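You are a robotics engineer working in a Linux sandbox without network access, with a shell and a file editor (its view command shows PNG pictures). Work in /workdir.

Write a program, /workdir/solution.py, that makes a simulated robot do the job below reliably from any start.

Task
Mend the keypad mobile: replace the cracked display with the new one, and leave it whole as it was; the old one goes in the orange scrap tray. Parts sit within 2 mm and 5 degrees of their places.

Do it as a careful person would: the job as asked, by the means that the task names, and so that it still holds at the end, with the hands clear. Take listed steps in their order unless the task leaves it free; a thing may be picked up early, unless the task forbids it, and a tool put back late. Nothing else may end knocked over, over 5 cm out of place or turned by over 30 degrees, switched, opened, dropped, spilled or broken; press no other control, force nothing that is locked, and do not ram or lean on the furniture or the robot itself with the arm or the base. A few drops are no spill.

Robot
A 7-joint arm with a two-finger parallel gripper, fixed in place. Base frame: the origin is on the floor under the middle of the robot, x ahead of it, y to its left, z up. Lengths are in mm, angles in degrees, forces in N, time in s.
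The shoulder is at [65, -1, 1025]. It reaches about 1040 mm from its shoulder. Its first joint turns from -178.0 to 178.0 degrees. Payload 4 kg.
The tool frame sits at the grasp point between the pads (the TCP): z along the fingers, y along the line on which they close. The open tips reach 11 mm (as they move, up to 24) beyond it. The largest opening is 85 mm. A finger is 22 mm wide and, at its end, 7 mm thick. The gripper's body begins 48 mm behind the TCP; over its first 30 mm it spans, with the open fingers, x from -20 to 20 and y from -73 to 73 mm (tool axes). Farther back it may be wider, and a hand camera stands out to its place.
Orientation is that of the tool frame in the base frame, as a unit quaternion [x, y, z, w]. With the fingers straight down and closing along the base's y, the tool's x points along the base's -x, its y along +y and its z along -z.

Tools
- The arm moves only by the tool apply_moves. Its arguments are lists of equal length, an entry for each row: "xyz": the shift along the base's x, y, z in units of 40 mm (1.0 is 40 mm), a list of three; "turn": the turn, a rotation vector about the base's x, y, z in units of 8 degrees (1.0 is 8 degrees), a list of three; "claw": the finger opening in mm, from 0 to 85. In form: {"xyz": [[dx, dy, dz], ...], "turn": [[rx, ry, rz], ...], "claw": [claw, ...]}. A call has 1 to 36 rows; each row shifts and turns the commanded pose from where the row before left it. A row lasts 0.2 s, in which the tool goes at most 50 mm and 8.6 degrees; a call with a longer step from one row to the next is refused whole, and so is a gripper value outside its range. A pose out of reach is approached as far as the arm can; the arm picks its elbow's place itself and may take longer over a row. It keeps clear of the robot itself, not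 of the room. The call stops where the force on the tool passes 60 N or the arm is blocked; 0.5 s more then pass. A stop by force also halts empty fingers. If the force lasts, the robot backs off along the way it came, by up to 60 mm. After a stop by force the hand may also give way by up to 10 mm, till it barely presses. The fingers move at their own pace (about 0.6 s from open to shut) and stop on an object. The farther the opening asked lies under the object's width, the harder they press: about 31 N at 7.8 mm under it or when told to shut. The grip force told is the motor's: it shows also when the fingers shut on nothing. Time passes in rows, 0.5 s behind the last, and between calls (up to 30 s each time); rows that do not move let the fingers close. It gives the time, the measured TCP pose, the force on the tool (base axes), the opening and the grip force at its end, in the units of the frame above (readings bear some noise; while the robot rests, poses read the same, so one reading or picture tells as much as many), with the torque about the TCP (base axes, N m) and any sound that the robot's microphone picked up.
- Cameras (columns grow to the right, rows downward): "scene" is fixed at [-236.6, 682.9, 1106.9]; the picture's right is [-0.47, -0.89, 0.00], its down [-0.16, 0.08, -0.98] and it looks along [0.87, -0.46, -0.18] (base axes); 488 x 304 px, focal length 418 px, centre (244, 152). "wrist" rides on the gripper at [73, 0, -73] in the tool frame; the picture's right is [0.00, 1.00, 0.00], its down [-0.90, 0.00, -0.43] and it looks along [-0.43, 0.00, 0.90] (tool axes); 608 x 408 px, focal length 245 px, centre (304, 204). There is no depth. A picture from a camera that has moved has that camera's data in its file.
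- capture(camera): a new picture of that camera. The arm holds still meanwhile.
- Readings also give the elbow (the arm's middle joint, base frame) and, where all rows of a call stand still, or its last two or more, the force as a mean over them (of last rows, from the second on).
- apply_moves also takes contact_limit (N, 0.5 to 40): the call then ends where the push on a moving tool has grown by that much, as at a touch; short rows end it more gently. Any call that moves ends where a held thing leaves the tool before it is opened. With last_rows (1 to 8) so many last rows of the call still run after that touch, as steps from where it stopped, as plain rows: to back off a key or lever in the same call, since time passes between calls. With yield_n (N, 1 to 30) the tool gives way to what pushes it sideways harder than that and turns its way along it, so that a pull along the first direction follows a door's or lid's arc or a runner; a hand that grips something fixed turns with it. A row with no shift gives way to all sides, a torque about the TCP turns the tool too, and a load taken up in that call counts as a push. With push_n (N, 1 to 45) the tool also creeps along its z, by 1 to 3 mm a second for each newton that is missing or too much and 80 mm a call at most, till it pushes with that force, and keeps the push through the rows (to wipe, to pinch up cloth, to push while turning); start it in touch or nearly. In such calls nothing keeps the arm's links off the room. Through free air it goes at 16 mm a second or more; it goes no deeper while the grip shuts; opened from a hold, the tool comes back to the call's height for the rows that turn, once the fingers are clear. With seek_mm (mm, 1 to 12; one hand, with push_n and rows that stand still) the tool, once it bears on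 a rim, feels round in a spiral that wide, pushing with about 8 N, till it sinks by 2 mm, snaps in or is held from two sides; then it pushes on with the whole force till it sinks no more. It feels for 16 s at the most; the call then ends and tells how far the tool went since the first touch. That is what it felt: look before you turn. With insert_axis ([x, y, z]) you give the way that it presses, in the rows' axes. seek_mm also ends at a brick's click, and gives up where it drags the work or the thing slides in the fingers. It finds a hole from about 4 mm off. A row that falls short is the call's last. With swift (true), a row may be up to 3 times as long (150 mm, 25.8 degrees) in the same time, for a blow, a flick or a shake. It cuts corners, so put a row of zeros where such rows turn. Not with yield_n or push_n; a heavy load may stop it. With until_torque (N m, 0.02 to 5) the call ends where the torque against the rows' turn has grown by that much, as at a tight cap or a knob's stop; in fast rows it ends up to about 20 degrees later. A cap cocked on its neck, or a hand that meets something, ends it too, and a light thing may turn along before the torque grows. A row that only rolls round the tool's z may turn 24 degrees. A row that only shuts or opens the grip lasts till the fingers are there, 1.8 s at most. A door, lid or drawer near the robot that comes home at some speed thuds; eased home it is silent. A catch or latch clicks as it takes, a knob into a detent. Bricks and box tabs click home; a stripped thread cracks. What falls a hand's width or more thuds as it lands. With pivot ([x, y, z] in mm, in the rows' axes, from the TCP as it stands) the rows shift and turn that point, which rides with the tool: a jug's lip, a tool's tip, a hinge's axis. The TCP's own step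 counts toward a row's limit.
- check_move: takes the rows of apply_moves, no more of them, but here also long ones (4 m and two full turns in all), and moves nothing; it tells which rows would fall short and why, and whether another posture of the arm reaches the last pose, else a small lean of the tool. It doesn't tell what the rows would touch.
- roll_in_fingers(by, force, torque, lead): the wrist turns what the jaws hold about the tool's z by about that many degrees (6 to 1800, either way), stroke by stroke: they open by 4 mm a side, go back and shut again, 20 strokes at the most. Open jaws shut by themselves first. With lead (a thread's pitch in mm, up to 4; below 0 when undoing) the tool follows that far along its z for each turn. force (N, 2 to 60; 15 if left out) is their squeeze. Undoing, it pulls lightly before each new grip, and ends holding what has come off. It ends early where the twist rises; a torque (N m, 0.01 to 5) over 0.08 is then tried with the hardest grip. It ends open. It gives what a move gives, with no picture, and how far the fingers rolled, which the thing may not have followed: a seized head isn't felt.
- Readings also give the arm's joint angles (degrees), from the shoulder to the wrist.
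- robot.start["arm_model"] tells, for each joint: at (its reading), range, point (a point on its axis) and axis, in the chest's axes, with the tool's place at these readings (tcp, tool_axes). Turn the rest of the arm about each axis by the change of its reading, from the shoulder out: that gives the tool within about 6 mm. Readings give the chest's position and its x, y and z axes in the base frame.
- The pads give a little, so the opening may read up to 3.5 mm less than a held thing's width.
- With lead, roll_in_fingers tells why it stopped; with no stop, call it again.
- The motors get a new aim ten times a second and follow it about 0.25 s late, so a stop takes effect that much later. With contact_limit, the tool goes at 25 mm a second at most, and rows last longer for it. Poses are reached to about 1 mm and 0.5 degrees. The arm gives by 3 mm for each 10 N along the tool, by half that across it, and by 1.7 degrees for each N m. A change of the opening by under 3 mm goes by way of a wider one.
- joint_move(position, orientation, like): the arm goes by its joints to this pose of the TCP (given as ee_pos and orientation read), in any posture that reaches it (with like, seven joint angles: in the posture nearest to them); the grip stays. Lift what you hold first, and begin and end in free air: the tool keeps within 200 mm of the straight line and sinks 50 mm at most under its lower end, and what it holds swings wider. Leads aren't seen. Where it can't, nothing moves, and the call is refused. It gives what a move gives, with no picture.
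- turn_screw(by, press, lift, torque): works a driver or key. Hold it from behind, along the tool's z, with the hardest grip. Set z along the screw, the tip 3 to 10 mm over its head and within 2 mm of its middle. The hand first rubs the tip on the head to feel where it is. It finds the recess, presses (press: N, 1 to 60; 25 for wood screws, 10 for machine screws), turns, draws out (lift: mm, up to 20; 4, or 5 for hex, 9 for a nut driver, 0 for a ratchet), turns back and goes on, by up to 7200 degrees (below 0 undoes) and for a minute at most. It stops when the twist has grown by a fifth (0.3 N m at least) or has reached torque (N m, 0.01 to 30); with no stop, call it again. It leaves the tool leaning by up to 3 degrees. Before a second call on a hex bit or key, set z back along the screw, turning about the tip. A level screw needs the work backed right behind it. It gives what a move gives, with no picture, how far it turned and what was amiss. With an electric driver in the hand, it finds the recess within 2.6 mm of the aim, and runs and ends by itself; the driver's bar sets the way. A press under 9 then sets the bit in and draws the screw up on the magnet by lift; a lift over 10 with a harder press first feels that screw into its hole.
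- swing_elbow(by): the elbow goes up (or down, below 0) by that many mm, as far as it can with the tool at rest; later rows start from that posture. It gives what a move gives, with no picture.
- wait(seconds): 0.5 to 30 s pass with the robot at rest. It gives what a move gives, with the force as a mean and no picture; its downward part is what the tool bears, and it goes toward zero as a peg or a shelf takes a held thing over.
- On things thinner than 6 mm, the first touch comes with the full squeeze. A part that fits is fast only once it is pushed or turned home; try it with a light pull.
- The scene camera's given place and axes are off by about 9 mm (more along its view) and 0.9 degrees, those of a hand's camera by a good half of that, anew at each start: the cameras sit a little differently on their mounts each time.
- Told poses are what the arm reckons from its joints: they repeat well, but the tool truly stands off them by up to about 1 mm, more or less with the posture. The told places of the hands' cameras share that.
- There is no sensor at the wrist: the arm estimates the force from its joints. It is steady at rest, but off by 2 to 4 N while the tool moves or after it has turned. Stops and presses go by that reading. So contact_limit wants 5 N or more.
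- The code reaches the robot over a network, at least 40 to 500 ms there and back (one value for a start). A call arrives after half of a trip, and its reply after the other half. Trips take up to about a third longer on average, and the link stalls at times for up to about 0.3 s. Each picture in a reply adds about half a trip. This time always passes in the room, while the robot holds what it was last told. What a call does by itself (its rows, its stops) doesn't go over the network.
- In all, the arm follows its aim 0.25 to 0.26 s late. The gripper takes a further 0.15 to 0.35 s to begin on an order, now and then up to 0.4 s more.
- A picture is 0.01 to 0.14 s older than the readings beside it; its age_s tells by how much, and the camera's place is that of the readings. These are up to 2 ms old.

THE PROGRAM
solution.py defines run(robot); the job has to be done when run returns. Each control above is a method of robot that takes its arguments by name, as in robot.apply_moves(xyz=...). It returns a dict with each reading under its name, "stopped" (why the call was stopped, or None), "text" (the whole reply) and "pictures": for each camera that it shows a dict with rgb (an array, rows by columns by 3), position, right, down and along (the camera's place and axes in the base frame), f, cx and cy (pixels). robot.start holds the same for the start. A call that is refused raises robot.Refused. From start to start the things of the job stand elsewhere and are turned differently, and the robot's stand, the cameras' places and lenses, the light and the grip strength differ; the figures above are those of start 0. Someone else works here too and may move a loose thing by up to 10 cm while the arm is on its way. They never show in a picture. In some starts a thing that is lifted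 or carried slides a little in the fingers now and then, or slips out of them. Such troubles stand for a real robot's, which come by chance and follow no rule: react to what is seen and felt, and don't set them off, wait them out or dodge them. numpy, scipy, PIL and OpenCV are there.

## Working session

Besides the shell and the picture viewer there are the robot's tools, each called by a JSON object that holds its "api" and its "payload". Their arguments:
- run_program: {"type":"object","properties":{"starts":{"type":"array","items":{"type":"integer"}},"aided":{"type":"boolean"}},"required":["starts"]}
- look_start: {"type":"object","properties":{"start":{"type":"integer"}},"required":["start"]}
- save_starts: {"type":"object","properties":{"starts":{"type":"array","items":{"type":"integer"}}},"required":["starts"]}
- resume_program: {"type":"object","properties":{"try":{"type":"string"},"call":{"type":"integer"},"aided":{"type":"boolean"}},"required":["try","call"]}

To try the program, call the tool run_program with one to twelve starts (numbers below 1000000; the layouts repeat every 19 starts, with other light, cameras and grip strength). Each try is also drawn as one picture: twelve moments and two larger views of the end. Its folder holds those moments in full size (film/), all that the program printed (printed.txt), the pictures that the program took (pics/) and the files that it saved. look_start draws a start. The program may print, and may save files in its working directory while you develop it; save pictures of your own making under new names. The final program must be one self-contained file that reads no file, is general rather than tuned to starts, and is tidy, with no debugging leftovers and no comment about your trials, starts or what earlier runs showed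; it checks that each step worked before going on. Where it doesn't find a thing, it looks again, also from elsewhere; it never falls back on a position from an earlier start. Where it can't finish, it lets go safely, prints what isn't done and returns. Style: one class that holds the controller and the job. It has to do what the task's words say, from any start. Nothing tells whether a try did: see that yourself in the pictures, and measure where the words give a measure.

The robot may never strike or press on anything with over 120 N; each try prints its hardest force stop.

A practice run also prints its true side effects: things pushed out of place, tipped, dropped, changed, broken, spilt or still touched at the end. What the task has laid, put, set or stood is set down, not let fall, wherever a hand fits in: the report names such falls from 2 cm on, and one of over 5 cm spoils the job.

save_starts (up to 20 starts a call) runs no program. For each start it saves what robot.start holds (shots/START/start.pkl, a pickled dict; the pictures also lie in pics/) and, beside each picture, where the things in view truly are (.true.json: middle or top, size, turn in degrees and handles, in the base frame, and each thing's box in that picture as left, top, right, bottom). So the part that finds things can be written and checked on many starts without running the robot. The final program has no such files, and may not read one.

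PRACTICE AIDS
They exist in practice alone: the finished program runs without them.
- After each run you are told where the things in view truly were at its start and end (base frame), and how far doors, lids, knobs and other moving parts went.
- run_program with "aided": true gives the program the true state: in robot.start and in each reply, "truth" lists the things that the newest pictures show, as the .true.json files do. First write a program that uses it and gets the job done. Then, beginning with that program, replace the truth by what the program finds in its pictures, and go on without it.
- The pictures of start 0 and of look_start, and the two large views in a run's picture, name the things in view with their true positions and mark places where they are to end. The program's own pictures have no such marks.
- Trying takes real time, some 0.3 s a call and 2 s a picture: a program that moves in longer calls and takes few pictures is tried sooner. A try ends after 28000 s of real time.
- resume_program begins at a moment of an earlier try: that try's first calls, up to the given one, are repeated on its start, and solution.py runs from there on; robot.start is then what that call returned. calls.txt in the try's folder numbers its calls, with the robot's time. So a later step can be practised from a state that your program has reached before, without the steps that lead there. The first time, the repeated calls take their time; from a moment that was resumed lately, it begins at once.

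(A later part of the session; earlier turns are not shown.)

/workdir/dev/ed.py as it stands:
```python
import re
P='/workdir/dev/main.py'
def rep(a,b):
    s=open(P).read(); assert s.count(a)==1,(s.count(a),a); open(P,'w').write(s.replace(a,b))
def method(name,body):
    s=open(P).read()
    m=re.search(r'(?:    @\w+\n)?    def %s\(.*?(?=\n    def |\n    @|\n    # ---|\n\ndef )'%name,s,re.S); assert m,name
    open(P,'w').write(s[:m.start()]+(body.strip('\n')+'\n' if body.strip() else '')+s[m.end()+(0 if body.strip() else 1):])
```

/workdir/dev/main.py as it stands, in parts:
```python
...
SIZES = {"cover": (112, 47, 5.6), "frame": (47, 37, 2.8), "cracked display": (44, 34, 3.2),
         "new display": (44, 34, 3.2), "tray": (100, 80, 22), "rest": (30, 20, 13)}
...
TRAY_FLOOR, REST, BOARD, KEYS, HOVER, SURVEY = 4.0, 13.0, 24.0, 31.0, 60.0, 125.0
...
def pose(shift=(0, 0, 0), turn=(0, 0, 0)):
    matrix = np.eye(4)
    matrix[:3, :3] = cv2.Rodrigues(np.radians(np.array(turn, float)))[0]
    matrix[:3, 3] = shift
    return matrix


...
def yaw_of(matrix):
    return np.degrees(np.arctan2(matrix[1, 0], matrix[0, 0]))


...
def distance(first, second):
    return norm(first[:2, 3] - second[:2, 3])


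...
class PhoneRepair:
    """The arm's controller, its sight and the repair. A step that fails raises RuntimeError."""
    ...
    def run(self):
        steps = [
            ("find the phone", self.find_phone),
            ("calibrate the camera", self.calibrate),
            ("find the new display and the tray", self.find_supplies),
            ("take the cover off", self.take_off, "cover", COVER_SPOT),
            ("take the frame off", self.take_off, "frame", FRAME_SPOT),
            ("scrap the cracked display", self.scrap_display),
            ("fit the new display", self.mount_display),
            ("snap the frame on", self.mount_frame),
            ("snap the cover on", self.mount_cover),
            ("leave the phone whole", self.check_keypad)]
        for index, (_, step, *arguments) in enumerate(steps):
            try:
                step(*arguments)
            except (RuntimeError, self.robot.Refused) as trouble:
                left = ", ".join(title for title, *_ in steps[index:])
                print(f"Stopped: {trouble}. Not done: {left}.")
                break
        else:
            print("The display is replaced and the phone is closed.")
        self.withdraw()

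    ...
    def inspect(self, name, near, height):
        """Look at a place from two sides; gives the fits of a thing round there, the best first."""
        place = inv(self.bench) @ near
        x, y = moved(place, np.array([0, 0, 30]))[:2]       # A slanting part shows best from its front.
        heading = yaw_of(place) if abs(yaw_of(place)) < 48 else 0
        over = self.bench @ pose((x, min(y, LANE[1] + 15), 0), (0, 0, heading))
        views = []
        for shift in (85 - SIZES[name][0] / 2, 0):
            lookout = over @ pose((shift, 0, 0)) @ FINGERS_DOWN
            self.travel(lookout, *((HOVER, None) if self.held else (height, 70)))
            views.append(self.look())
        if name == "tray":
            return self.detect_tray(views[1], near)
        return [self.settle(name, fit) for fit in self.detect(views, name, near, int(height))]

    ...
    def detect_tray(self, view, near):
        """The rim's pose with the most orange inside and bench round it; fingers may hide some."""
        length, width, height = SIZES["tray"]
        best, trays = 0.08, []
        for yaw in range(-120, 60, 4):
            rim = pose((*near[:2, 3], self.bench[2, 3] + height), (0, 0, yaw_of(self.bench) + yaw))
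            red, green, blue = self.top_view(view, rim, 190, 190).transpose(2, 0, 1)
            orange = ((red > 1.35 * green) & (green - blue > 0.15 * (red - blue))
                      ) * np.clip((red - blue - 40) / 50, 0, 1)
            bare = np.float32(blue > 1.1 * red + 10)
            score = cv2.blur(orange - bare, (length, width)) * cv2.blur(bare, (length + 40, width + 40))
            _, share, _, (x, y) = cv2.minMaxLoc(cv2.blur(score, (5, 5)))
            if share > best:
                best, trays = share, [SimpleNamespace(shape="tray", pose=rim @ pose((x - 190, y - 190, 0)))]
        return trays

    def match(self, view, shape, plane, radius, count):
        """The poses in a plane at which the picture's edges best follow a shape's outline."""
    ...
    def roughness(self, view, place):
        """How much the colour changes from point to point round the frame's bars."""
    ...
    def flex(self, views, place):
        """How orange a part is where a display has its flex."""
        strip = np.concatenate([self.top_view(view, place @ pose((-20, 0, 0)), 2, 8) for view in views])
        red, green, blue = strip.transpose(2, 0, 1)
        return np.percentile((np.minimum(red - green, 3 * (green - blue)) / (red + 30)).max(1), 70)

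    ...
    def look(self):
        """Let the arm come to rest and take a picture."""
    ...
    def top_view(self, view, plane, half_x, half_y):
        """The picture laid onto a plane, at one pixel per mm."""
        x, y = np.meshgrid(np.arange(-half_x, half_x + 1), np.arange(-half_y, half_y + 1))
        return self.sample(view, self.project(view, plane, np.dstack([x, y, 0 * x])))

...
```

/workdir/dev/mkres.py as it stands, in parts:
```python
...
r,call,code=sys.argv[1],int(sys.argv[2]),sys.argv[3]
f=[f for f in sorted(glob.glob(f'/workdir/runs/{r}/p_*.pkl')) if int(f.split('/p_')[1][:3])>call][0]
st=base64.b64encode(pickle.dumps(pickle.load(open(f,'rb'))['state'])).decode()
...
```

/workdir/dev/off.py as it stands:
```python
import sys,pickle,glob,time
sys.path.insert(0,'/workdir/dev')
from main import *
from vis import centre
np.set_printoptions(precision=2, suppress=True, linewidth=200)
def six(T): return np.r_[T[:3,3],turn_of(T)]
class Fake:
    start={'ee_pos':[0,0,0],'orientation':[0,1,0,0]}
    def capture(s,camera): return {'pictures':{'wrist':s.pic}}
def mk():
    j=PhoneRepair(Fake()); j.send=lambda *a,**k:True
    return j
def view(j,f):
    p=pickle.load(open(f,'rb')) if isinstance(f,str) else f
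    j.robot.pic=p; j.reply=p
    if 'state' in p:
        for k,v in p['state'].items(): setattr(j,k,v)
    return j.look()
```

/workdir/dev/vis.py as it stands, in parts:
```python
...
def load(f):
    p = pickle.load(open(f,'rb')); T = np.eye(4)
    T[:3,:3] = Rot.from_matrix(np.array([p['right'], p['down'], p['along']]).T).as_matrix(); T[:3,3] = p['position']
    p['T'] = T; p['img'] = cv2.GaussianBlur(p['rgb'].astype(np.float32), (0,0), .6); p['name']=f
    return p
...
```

```bash
cd /workdir && cat runs/035_start200/pics/356_wrist.json | tr -d ' \n' | cut -c1-300; echo; cat > dev/final_check.py <<'EOF'
import glob,json,cv2,numpy as np
tiles=[]
for d in sorted(glob.glob('/workdir/runs/03[56]_*')):
    fs=sorted(glob.glob(d+'/pics/*_wrist.png')); P=[]
    for f in fs:
        j=json.load(open(f[:-3]+'json')); P.append(j.get('position') or j.get('pos'))
    P=np.array(P); u=((P-P[-1])[:,:2]@[1,-1])/2**.5
    k=next(i for i in range(int(len(fs)*0.6),len(fs)) if u[i]<-165 and abs(u[i-1]-26)<8)
    a=cv2.imread(fs[k-1])[100:310,224:384]; b=cv2.imread(fs[-1])[130:340,224:384]
    t=np.hstack([a,b]); cv2.putText(t,d.split('start')[1],(2,14),0,0.5,(0,255,255),2); tiles.append(t)
cv2.imwrite('/tmp/final.png',np.vstack([np.hstack(tiles[i:i+4]) for i in range(0,24,4)]))
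EOF
python dev/final_check.py
```

```text
{"position":[380.0,585.8,941.3],"right":[0.7111,0.7031,-0.0001],"down":[0.6356,-0.6427,0.4277],"along":[0.3007,-0.3043,-0.9039],"f":244.9,"cx":304.0,"cy":204.0,"age_s":0.109}
```

View /tmp/final.png

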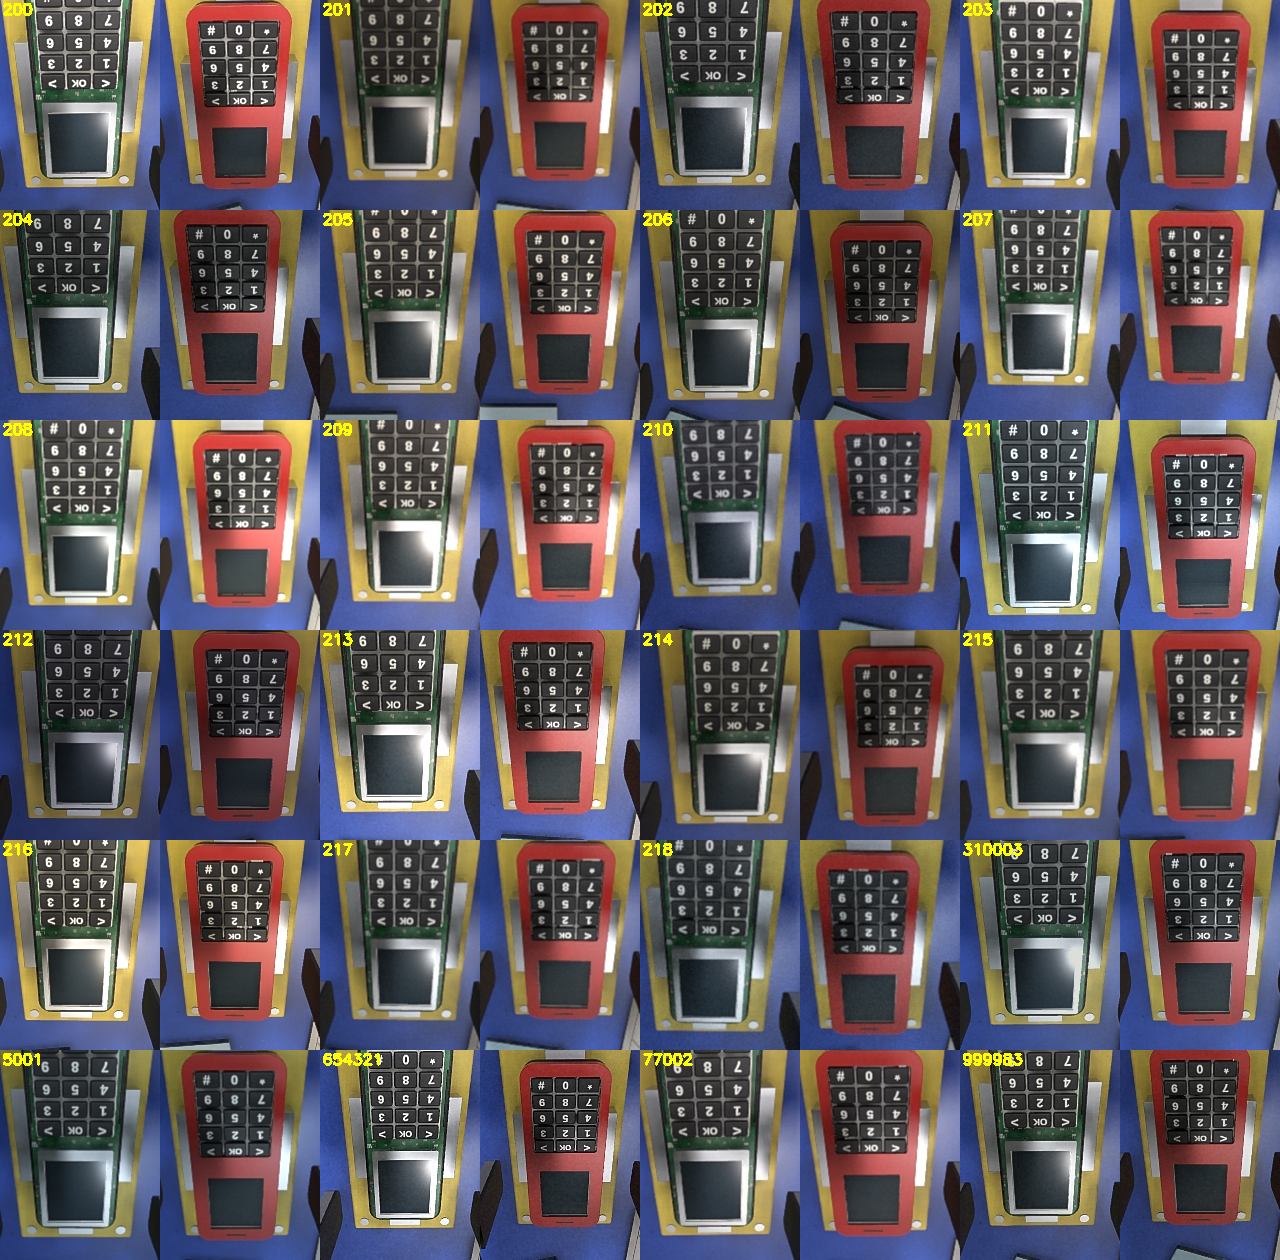

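View /workdir/runs/036_start5001/film.png

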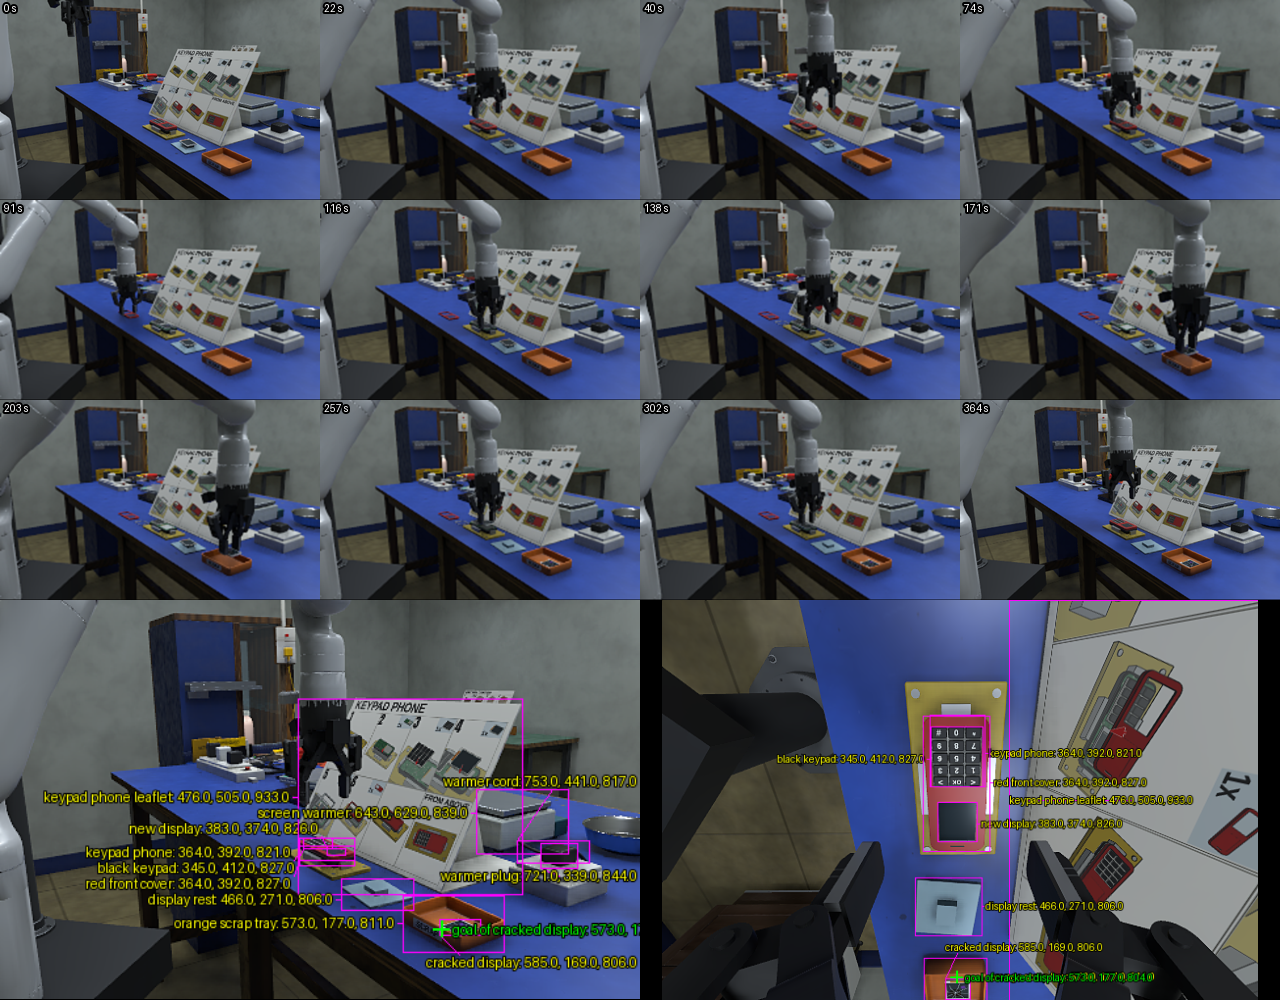

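```bash
cd /workdir && python - <<'EOF'
import glob,json,cv2,numpy as np
d='runs/036_start5001'
fs=sorted(glob.glob(d+'/pics/*_wrist.png')); P=np.array([json.load(open(f[:-3]+'json'))['position'] for f in fs])
D=(P-P[-1]); u=D[:,:2]@[1,-1]/2**.5; v=D[:,:2]@[1,1]/2**.5
sel=[i for i in range(len(fs)) if u[i]>230]
print([(fs[i][-13:-10],int(u[i]),int(v[i]),int(D[i,2])) for i in sel])
sel=sel[1::2][-9:]
T=[cv2.imread(fs[i])[120:400,160:450] for i in sel]
for t,i in zip(T,sel): cv2.putText(t,fs[i][-13:-10],(2,14),0,0.5,(0,255,255),2)
T+= [0*T[0]]*(9-len(T))
cv2.imwrite('/tmp/t.png',np.vstack([np.hstack(T[i:i+3]) for i in (0,3,6)]))
EOF
grep -E "DETECT_TRAY|TRUE tray" runs/032_start135/log.txt | cut -c1-110; grep -c DETECT_TRAY runs/03[34]*/log.txt | cut -d: -f2 | tr '\n' ' '
```

```text
[('056', 322, -19, 64), ('060', 287, -19, 64), ('063', 333, -4, 0), ('066', 299, -4, 0), ('166', 333, -2, 0), ('169', 298, -2, 0), ('172', 333, -19, 0), ('175', 298, -19, 0), ('178', 332, -2, 0), ('182', 297, -3, 0), ('185', 253, -18, 0), ('191', 332, -3, 0), ('195', 297, -2, 0), ('198', 413, -18, 0), ('201', 378, -18, 0), ('204', 343, -2, 0), ('208', 308, -2, 0), ('211', 331, -3, 0), ('214', 297, -2, -1), ('224', 295, 5, 0), ('227', 260, 10, 0), ('230', 413, -17, 0), ('233', 379, -18, 0), ('236', 343, -1, 0), ('240', 309, -1, 0), ('243', 332, -2, 0), ('246', 297, -1, 0), ('256', 333, -54, 0), ('259', 298, -54, 0), ('262', 331, -3, 0), ('265', 299, -3, 0), ('268', 363, -3, 0), ('272', 300, -4, 0), ('275', 376, -2, 0), ('278', 314, -2, 0)]
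36 56.9       TRUE tray [300.7  -2.9  11.2] yaw 0.0 tilt 0 [800.0, 822.0]
51 92.7 DETECT_TRAY -> (array([299.2,  -4.0,  22.0,   0.0,   0.0,  -0.0]), 'tray', 0.0)
57 99.6 DETECT_TRAY -> (array([298.2,  -3.0,  22.0,   0.0,   0.0,  -0.0]), 'tray', 0.0)
149 242.8 DETECT_TRAY -> (array([298.2,  -3.0,  22.0,   0.0,   0.0,  -0.0]), 'tray', 0.0)
3 3 3 3 4 3 4 3 3 3 3 3 3 3 3 3 3 3 3 3 3 3 3 3 
```

View /tmp/t.png

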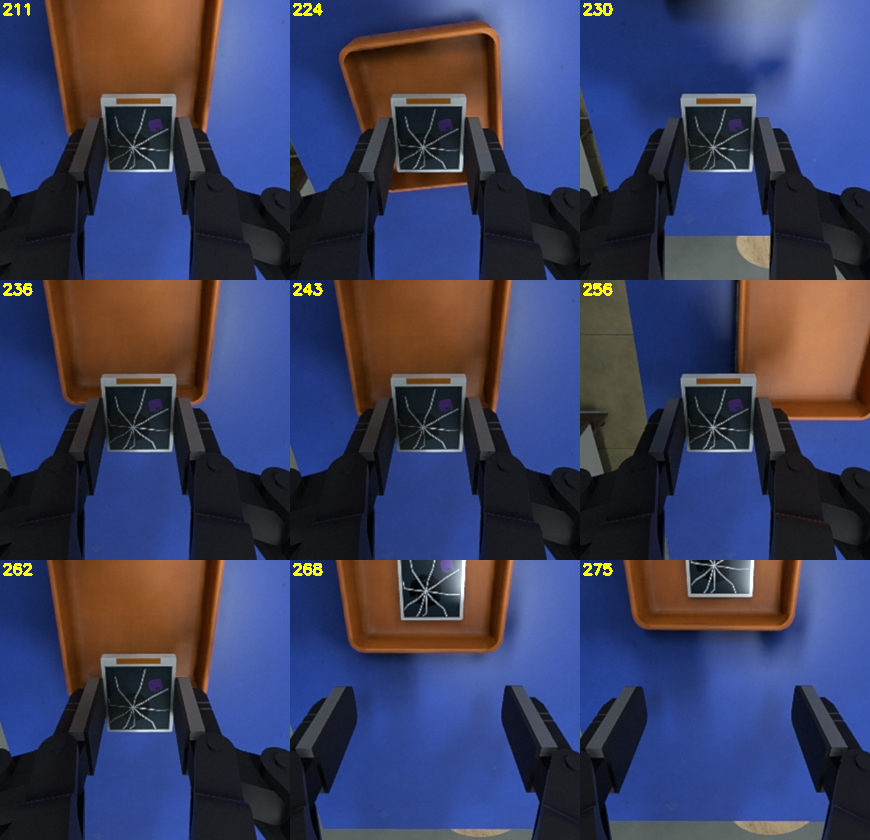

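```bash
cd /workdir/dev && cat > t34.py <<'EOF'
from off import *
import json
def load(j,f):
    p=json.load(open(f[:-3]+'json')); p['rgb']=cv2.imread(f)[...,::-1]; j.robot.pic=p; return j.look()
def cases():
    for d in sorted(glob.glob('/workdir/runs/03[3456]_*')+glob.glob('/workdir/runs/019_*')+glob.glob('/workdir/runs/02[45]_*')):
        fs=sorted(glob.glob(d+'/pics/*_wrist.png'),key=lambda f:int(f.split('/')[-1].split('_')[0])); P=np.array([json.load(open(f[:-3]+'json'))['position'] for f in fs])
        D=P-P[-1]; u=D[:,:2]@[1,-1]/2**.5
        pairs=[i for i in range(1,len(fs)) if abs(u[i]-299)<8 and abs(u[i-1]-u[i]-35)<3 and abs(D[i,2])<5]
        bench=pose((*(P[-1,:2]+73*np.array([1,-1])/2**.5),800),(0,0,-45))
        for i in pairs[:3]: yield d,fs[i-1],fs[i],bench
if __name__=='__main__':
    out=[]
    for d,a,b,bench in cases():
        j=mk(); j.bench=bench; r=[]
        rim=bench@pose((299,-3,22)); M=[]
        for f in (a,b):
            red,green,blue=j.top_view(load(j,f),rim,190,190).transpose(2,0,1)
            orange=((red>1.35*green)&(green-blue>0.15*(red-blue)))*np.clip((red-blue-40)/50,0,1); bare=np.float32(blue>1.1*red+10); M.append((orange,bare))
        M.append(np.max(M,0))
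        for orange,bare in M:
            s=cv2.blur(cv2.blur(orange-bare,(100,80))*cv2.blur(bare,(140,120)),(5,5)); _,m,_,(x,y)=cv2.minMaxLoc(s); r+=[m,x-190,y-190]
        out.append(r+[int(b.split('/')[-1][:3])>120])
        if r[3]<0.11: print(b[14:],np.round(r,3))
    A=np.array(out)
    for h in (0,1): print(h,(A[:,-1]==h).sum()); print(np.percentile(A[A[:,-1]==h],[0,10,50,90,100],axis=0))
EOF
python t34.py
```

```text
019_start29/pics/175_wrist.png [ 0.26  1.   -1.    0.1   2.   -2.    0.27  2.   -2.  ]
033_start142/pics/170_wrist.png [0.23 6.   3.   0.1  2.   3.   0.28 4.   3.  ]
034_start152/pics/205_wrist.png [ 0.21  8.   -3.    0.09  1.   -3.    0.24  2.   -4.  ]
035_start211/pics/173_wrist.png [0.31 6.   0.   0.1  5.   0.   0.31 6.   0.  ]
036_start212/pics/172_wrist.png [0.23 1.   1.   0.11 2.   2.   0.27 2.   2.  ]
036_start5001/pics/169_wrist.png [ 0.24  2.   -3.    0.05  2.   -4.    0.25  2.   -3.  ]
036_start5001/pics/175_wrist.png [ 0.27  2.   -3.    0.11  2.   -2.    0.28  3.   -3.  ]
0 59
[[  0.3   -1.    -8.     0.28  -4.   -10.     0.35  -3.    -9.     0.  ]
 [  0.36   1.    -6.     0.33  -1.2   -6.2    0.41   0.    -6.     0.  ]
 [  0.4    4.    -1.     0.37   3.     0.     0.45   4.     0.     0.  ]
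 [  0.42   8.     3.     0.39  10.2    3.     0.47   9.     3.2    0.  ]
 [  0.44  14.     5.     0.4   14.     5.     0.48  13.     5.     0.  ]]
1 65
[[ 0.21 -3.   -9.    0.05 -4.   -7.    0.24 -3.   -8.    1.  ]
 [ 0.24  1.   -5.    0.11 -1.6  -5.    0.28 -1.   -5.    1.  ]
 [ 0.27  4.   -1.    0.15  2.   -1.    0.33  3.   -1.    1.  ]
 [ 0.3   9.    4.    0.18  6.    4.    0.37  7.    3.6   1.  ]
 [ 0.31 15.    5.    0.19 12.    5.    0.39 13.    5.    1.  ]]
```

```bash
cd /workdir/dev && cat > e.py <<'EOF'
from ed import *
rep('return self.detect_tray(views[1], near)','return self.detect_tray(views, near)')
method('detect_tray','''    def detect_tray(self, views, near):
        """The rim's pose with the most orange inside and bench round it, in whichever view shows them."""
        length, width, height = SIZES["tray"]
        best, trays = 0.11, []
        for yaw in range(-120, 60, 4):
            rim = pose((*near[:2, 3], self.bench[2, 3] + height), (0, 0, yaw_of(self.bench) + yaw))
            red, green, blue = np.moveaxis([self.top_view(view, rim, 190, 190) for view in views], 3, 0)
            hue_fits = (red > 1.35 * green) & (green - blue > 0.15 * (red - blue))
            orange = (hue_fits * np.clip((red - blue - 40) / 50, 0, 1)).max(0)
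            bare = np.float32(blue > 1.1 * red + 10).max(0)
            score = cv2.blur(orange - bare, (length, width)) * cv2.blur(bare, (length + 40, width + 40))
            _, share, _, (x, y) = cv2.minMaxLoc(cv2.blur(score, (5, 5)))
            if share > best:
                best, trays = share, [SimpleNamespace(shape="tray", pose=rim @ pose((x - 190, y - 190, 0)))]
        return trays
''')
rep('np.moveaxis([self.top_view(view, rim, 190, 190) for view in views], 3, 0)','np.stack([cv2.split(self.top_view(view, rim, 190, 190)) for view in views], 1)')
EOF
python e.py; cat > t35.py <<'EOF'
from t34 import *
import inspect as I, textwrap, main, multiprocessing as mp
cv2.setNumThreads(1)
src=textwrap.dedent(I.getsource(PhoneRepair.detect_tray)).replace('0.11, []','-1, []').replace('shape="tray"','score=share'); exec(src,vars(main))
def one(d):
    fs=sorted(glob.glob(d+'/pics/*_wrist.png')); P=np.array([json.load(open(f[:-3]+'json'))['position'] for f in fs])
    D=P-P[-1]; u=D[:,:2]@[1,-1]/2**.5; j=mk(); j.bench=pose((*(P[-1,:2]+73*np.array([1,-1])/2**.5),800),(0,0,-45)); out=[]
    for i in range(10,min(len(fs),40)):
        if 25<u[i-1]-u[i]<68 and abs(D[i,2]-D[i-1,2])<5:
            f=main.detect_tray(j,[load(j,fs[i-1]),load(j,fs[i])],j.bench@pose((u[i],0,0)))[0]; p=six(inv(j.bench)@f.pose)
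            out.append((f.score,p[0],p[1],p[5],u[i],D[i,2]))
    return out
if __name__=='__main__':
    with mp.Pool(2) as p: A=np.array(sum(p.map(one,sorted(glob.glob('/workdir/runs/03[56]_*'))),[]))
    true=np.hypot(A[:,1]-299,A[:,2]+3)<45
    print('false',(~true).sum()); F=A[~true]; print(F[np.argsort(-F[:,0])[:6]])
    T=A[true&(abs(A[:,4]-299)<45)]; print('true',len(T)); print(np.percentile(T,[0,10,50,90,100],axis=0))
EOF
time python t35.py
```

```text
false 79
[[   0.29  346.09  -11.      0.    160.09    0.3 ]
 [   0.   -140.98   86.      0.   -121.98    0.1 ]
 [   0.   -156.3    89.1     4.   -126.01    0.7 ]
 [   0.   -149.83  101.      0.   -121.83    0.1 ]
 [   0.   -168.31   98.55  -92.   -125.72    1.1 ]
 [   0.    225.53  111.19   -8.     25.1    -0.3 ]]
true 98
[[  0.23 285.72 -12.   -92.   260.64  -4.8 ]
 [  0.31 297.88 -10.     0.   286.92  -0.8 ]
 [  0.41 301.58  -4.     0.   298.29   0.2 ]
 [  0.47 306.75  -1.     0.   300.89  65.09]
 [  0.49 309.77   3.     0.   317.35  66.2 ]]
real	2m13.472s
user	3m40.495s
sys	0m42.420s
```

```bash
cd /workdir/dev && cat > t36.py <<'EOF'
from off import *
from collections import defaultdict
S=defaultdict(list)
for d in sorted(glob.glob('/workdir/runs/03[1234]_*')+glob.glob('/workdir/runs/02[457]_*')):
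    fs={int(f.split('/p_')[1].split('_')[0]):f for f in glob.glob(d+'/p_*.pkl')}; ks=sorted(fs)
    for l in open(d+'/log.txt'):
        if m:=re.match(r"\d+ \S+ ADJUST -> ([\d.]+)",l): S['adjust'].append([float(m[1])])
        if m:=re.match(r"(\d+) \S+ DETECT ([a-z ]+) -> \(array\(\[(.*?)\]\), '([a-z ]+)', ([\d.]+)",l):
            n=int(m[1]); name=m[2]; p=np.array(eval('['+m[3]+']'))
            if abs(p[3:5]).max()>4 or n not in fs or abs(p[5])>50: continue
            j=mk(); vs=[view(j,fs[ks[ks.index(n)-1]]),view(j,fs[n])]; T=j.bench@pose(p[:3],p[3:])
            if distance(T,j.tool)>12: continue
            where='seat' if p[2]>24 else 'rest' if p[2]>12 else 'tray' if p[0]>250 else 'bench'
            if name=='cover': S[name,where].append([float(m[5]),p[2]]); continue
            faces=[j.top_view(v,T@pose((1.7,0,0)),15,12) for v in vs]
            cr=max(np.percentile(cv2.morphologyEx(f.mean(2),cv2.MORPH_TOPHAT,np.ones((5,5)))[2:-2,2:-2],85) for f in faces)
            S[name,where].append([float(m[5]),p[2],j.flex(vs,T),np.mean([j.roughness(v,T) for v in vs]) if name=='frame' else cr])
    for f in fs.values():
        if 'check_keypad' in f:
            j=mk(); v=view(j,f); r,g,b=j.top_view(v,j.bench@pose((-27,0,KEYS)),18,14).transpose(2,0,1); S['keys'].append([np.mean((g>1.25*r+5)&(g>1.1*b))])
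for k,v in S.items(): print(k,len(v),*np.percentile(v,[0,5,95,100],axis=0).T)
EOF
python t36.py
```

```text
adjust 94 [0.91 0.91 0.94 0.96]
('new display', 'rest') 94 [0.58 0.77 0.91 0.93] [16.1  16.27 17.14 17.4 ] [0.3  0.34 0.42 0.43] [0.31 0.62 3.4  3.72]
('cover', 'seat') 147 [0.63 0.82 0.96 0.97] [29.2 29.4 30.  32.1]
('cover', 'bench') 109 [0.8  0.87 0.97 0.98] [5.4  5.54 6.1  6.3 ]
('frame', 'seat') 217 [0.57 0.64 0.84 0.89] [26.8  27.8  33.06 35.7 ] [-0.18 -0.12  0.04  0.08] [0.03 0.03 0.05 0.09]
('frame', 'bench') 126 [0.71 0.8  0.93 0.94] [2.4  2.7  3.68 8.9 ] [-0.17 -0.08  0.03  0.07] [0.01 0.02 0.03 0.06]
('cracked display', 'seat') 48 [0.68 0.72 0.9  0.91] [27.2 27.4 28.3 28.5] [0.33 0.35 0.42 0.43] [ 49.04  58.67  92.05 102.81]
('cracked display', 'tray') 47 [0.68 0.79 0.91 0.91] [7.   7.13 8.2  8.3 ] [0.2  0.34 0.41 0.43] [54.87 58.32 85.04 93.77]
('new display', 'seat') 75 [0.66 0.7  0.9  0.93] [27.3  27.4  28.89 29.2 ] [0.33 0.36 0.41 0.43] [0.66 0.72 2.72 3.8 ]
keys 43 [0. 0. 0. 0.]
('cracked display', 'bench') 4 [0.76 0.78 0.91 0.91] [ 3.8   3.81 10.26 10.5 ] [0.35 0.36 0.39 0.4 ] [64.41 65.05 93.98 97.18]
('new display', 'bench') 20 [0.73 0.74 0.91 0.92] [3.1  3.2  4.53 8.8 ] [0.33 0.33 0.39 0.4 ] [0.67 0.87 1.98 2.23]
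```

```bash
cd /workdir && diff dev/main.py solution.py; cp dev/main.py dev/main_v11.py; cp dev/main.py solution.py && python -c "import solution" && awk 'length>110' solution.py | wc -l && wc -l solution.py && cat dev/final_check.py && ls runs | tail -5
```

```text
646c646
<             return self.detect_tray(views, near)
---
>             return self.detect_tray(views[1], near)
756,757c756,757
<     def detect_tray(self, views, near):
<         """The rim's pose with the most orange inside and bench round it, in whichever view shows them."""
---
>     def detect_tray(self, view, near):
>         """The rim's pose with the most orange inside and bench round it; fingers may hide some."""
759c759
<         best, trays = 0.11, []
---
>         best, trays = 0.08, []
762,765c762,765
<             red, green, blue = np.stack([cv2.split(self.top_view(view, rim, 190, 190)) for view in views], 1)
<             hue_fits = (red > 1.35 * green) & (green - blue > 0.15 * (red - blue))
<             orange = (hue_fits * np.clip((red - blue - 40) / 50, 0, 1)).max(0)
<             bare = np.float32(blue > 1.1 * red + 10).max(0)
---
>             red, green, blue = self.top_view(view, rim, 190, 190).transpose(2, 0, 1)
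>             orange = ((red > 1.35 * green) & (green - blue > 0.15 * (red - blue))
>                       ) * np.clip((red - blue - 40) / 50, 0, 1)
>             bare = np.float32(blue > 1.1 * red + 10)
0
1058 solution.py
import glob,json,cv2,numpy as np
tiles=[]
for d in sorted(glob.glob('/workdir/runs/03[56]_*')):
    fs=sorted(glob.glob(d+'/pics/*_wrist.png')); P=[]
    for f in fs:
        j=json.load(open(f[:-3]+'json')); P.append(j.get('position') or j.get('pos'))
    P=np.array(P); u=((P-P[-1])[:,:2]@[1,-1])/2**.5
    k=next(i for i in range(int(len(fs)*0.6),len(fs)) if u[i]<-165 and abs(u[i-1]-26)<8)
    a=cv2.imread(fs[k-1])[100:310,224:384]; b=cv2.imread(fs[-1])[130:340,224:384]
    t=np.hstack([a,b]); cv2.putText(t,d.split('start')[1],(2,14),0,0.5,(0,255,255),2); tiles.append(t)
cv2.imwrite('/tmp/final.png',np.vstack([np.hstack(tiles[i:i+4]) for i in range(0,24,4)]))
036_start310003
036_start5001
036_start654321
036_start77002
036_start999983
```

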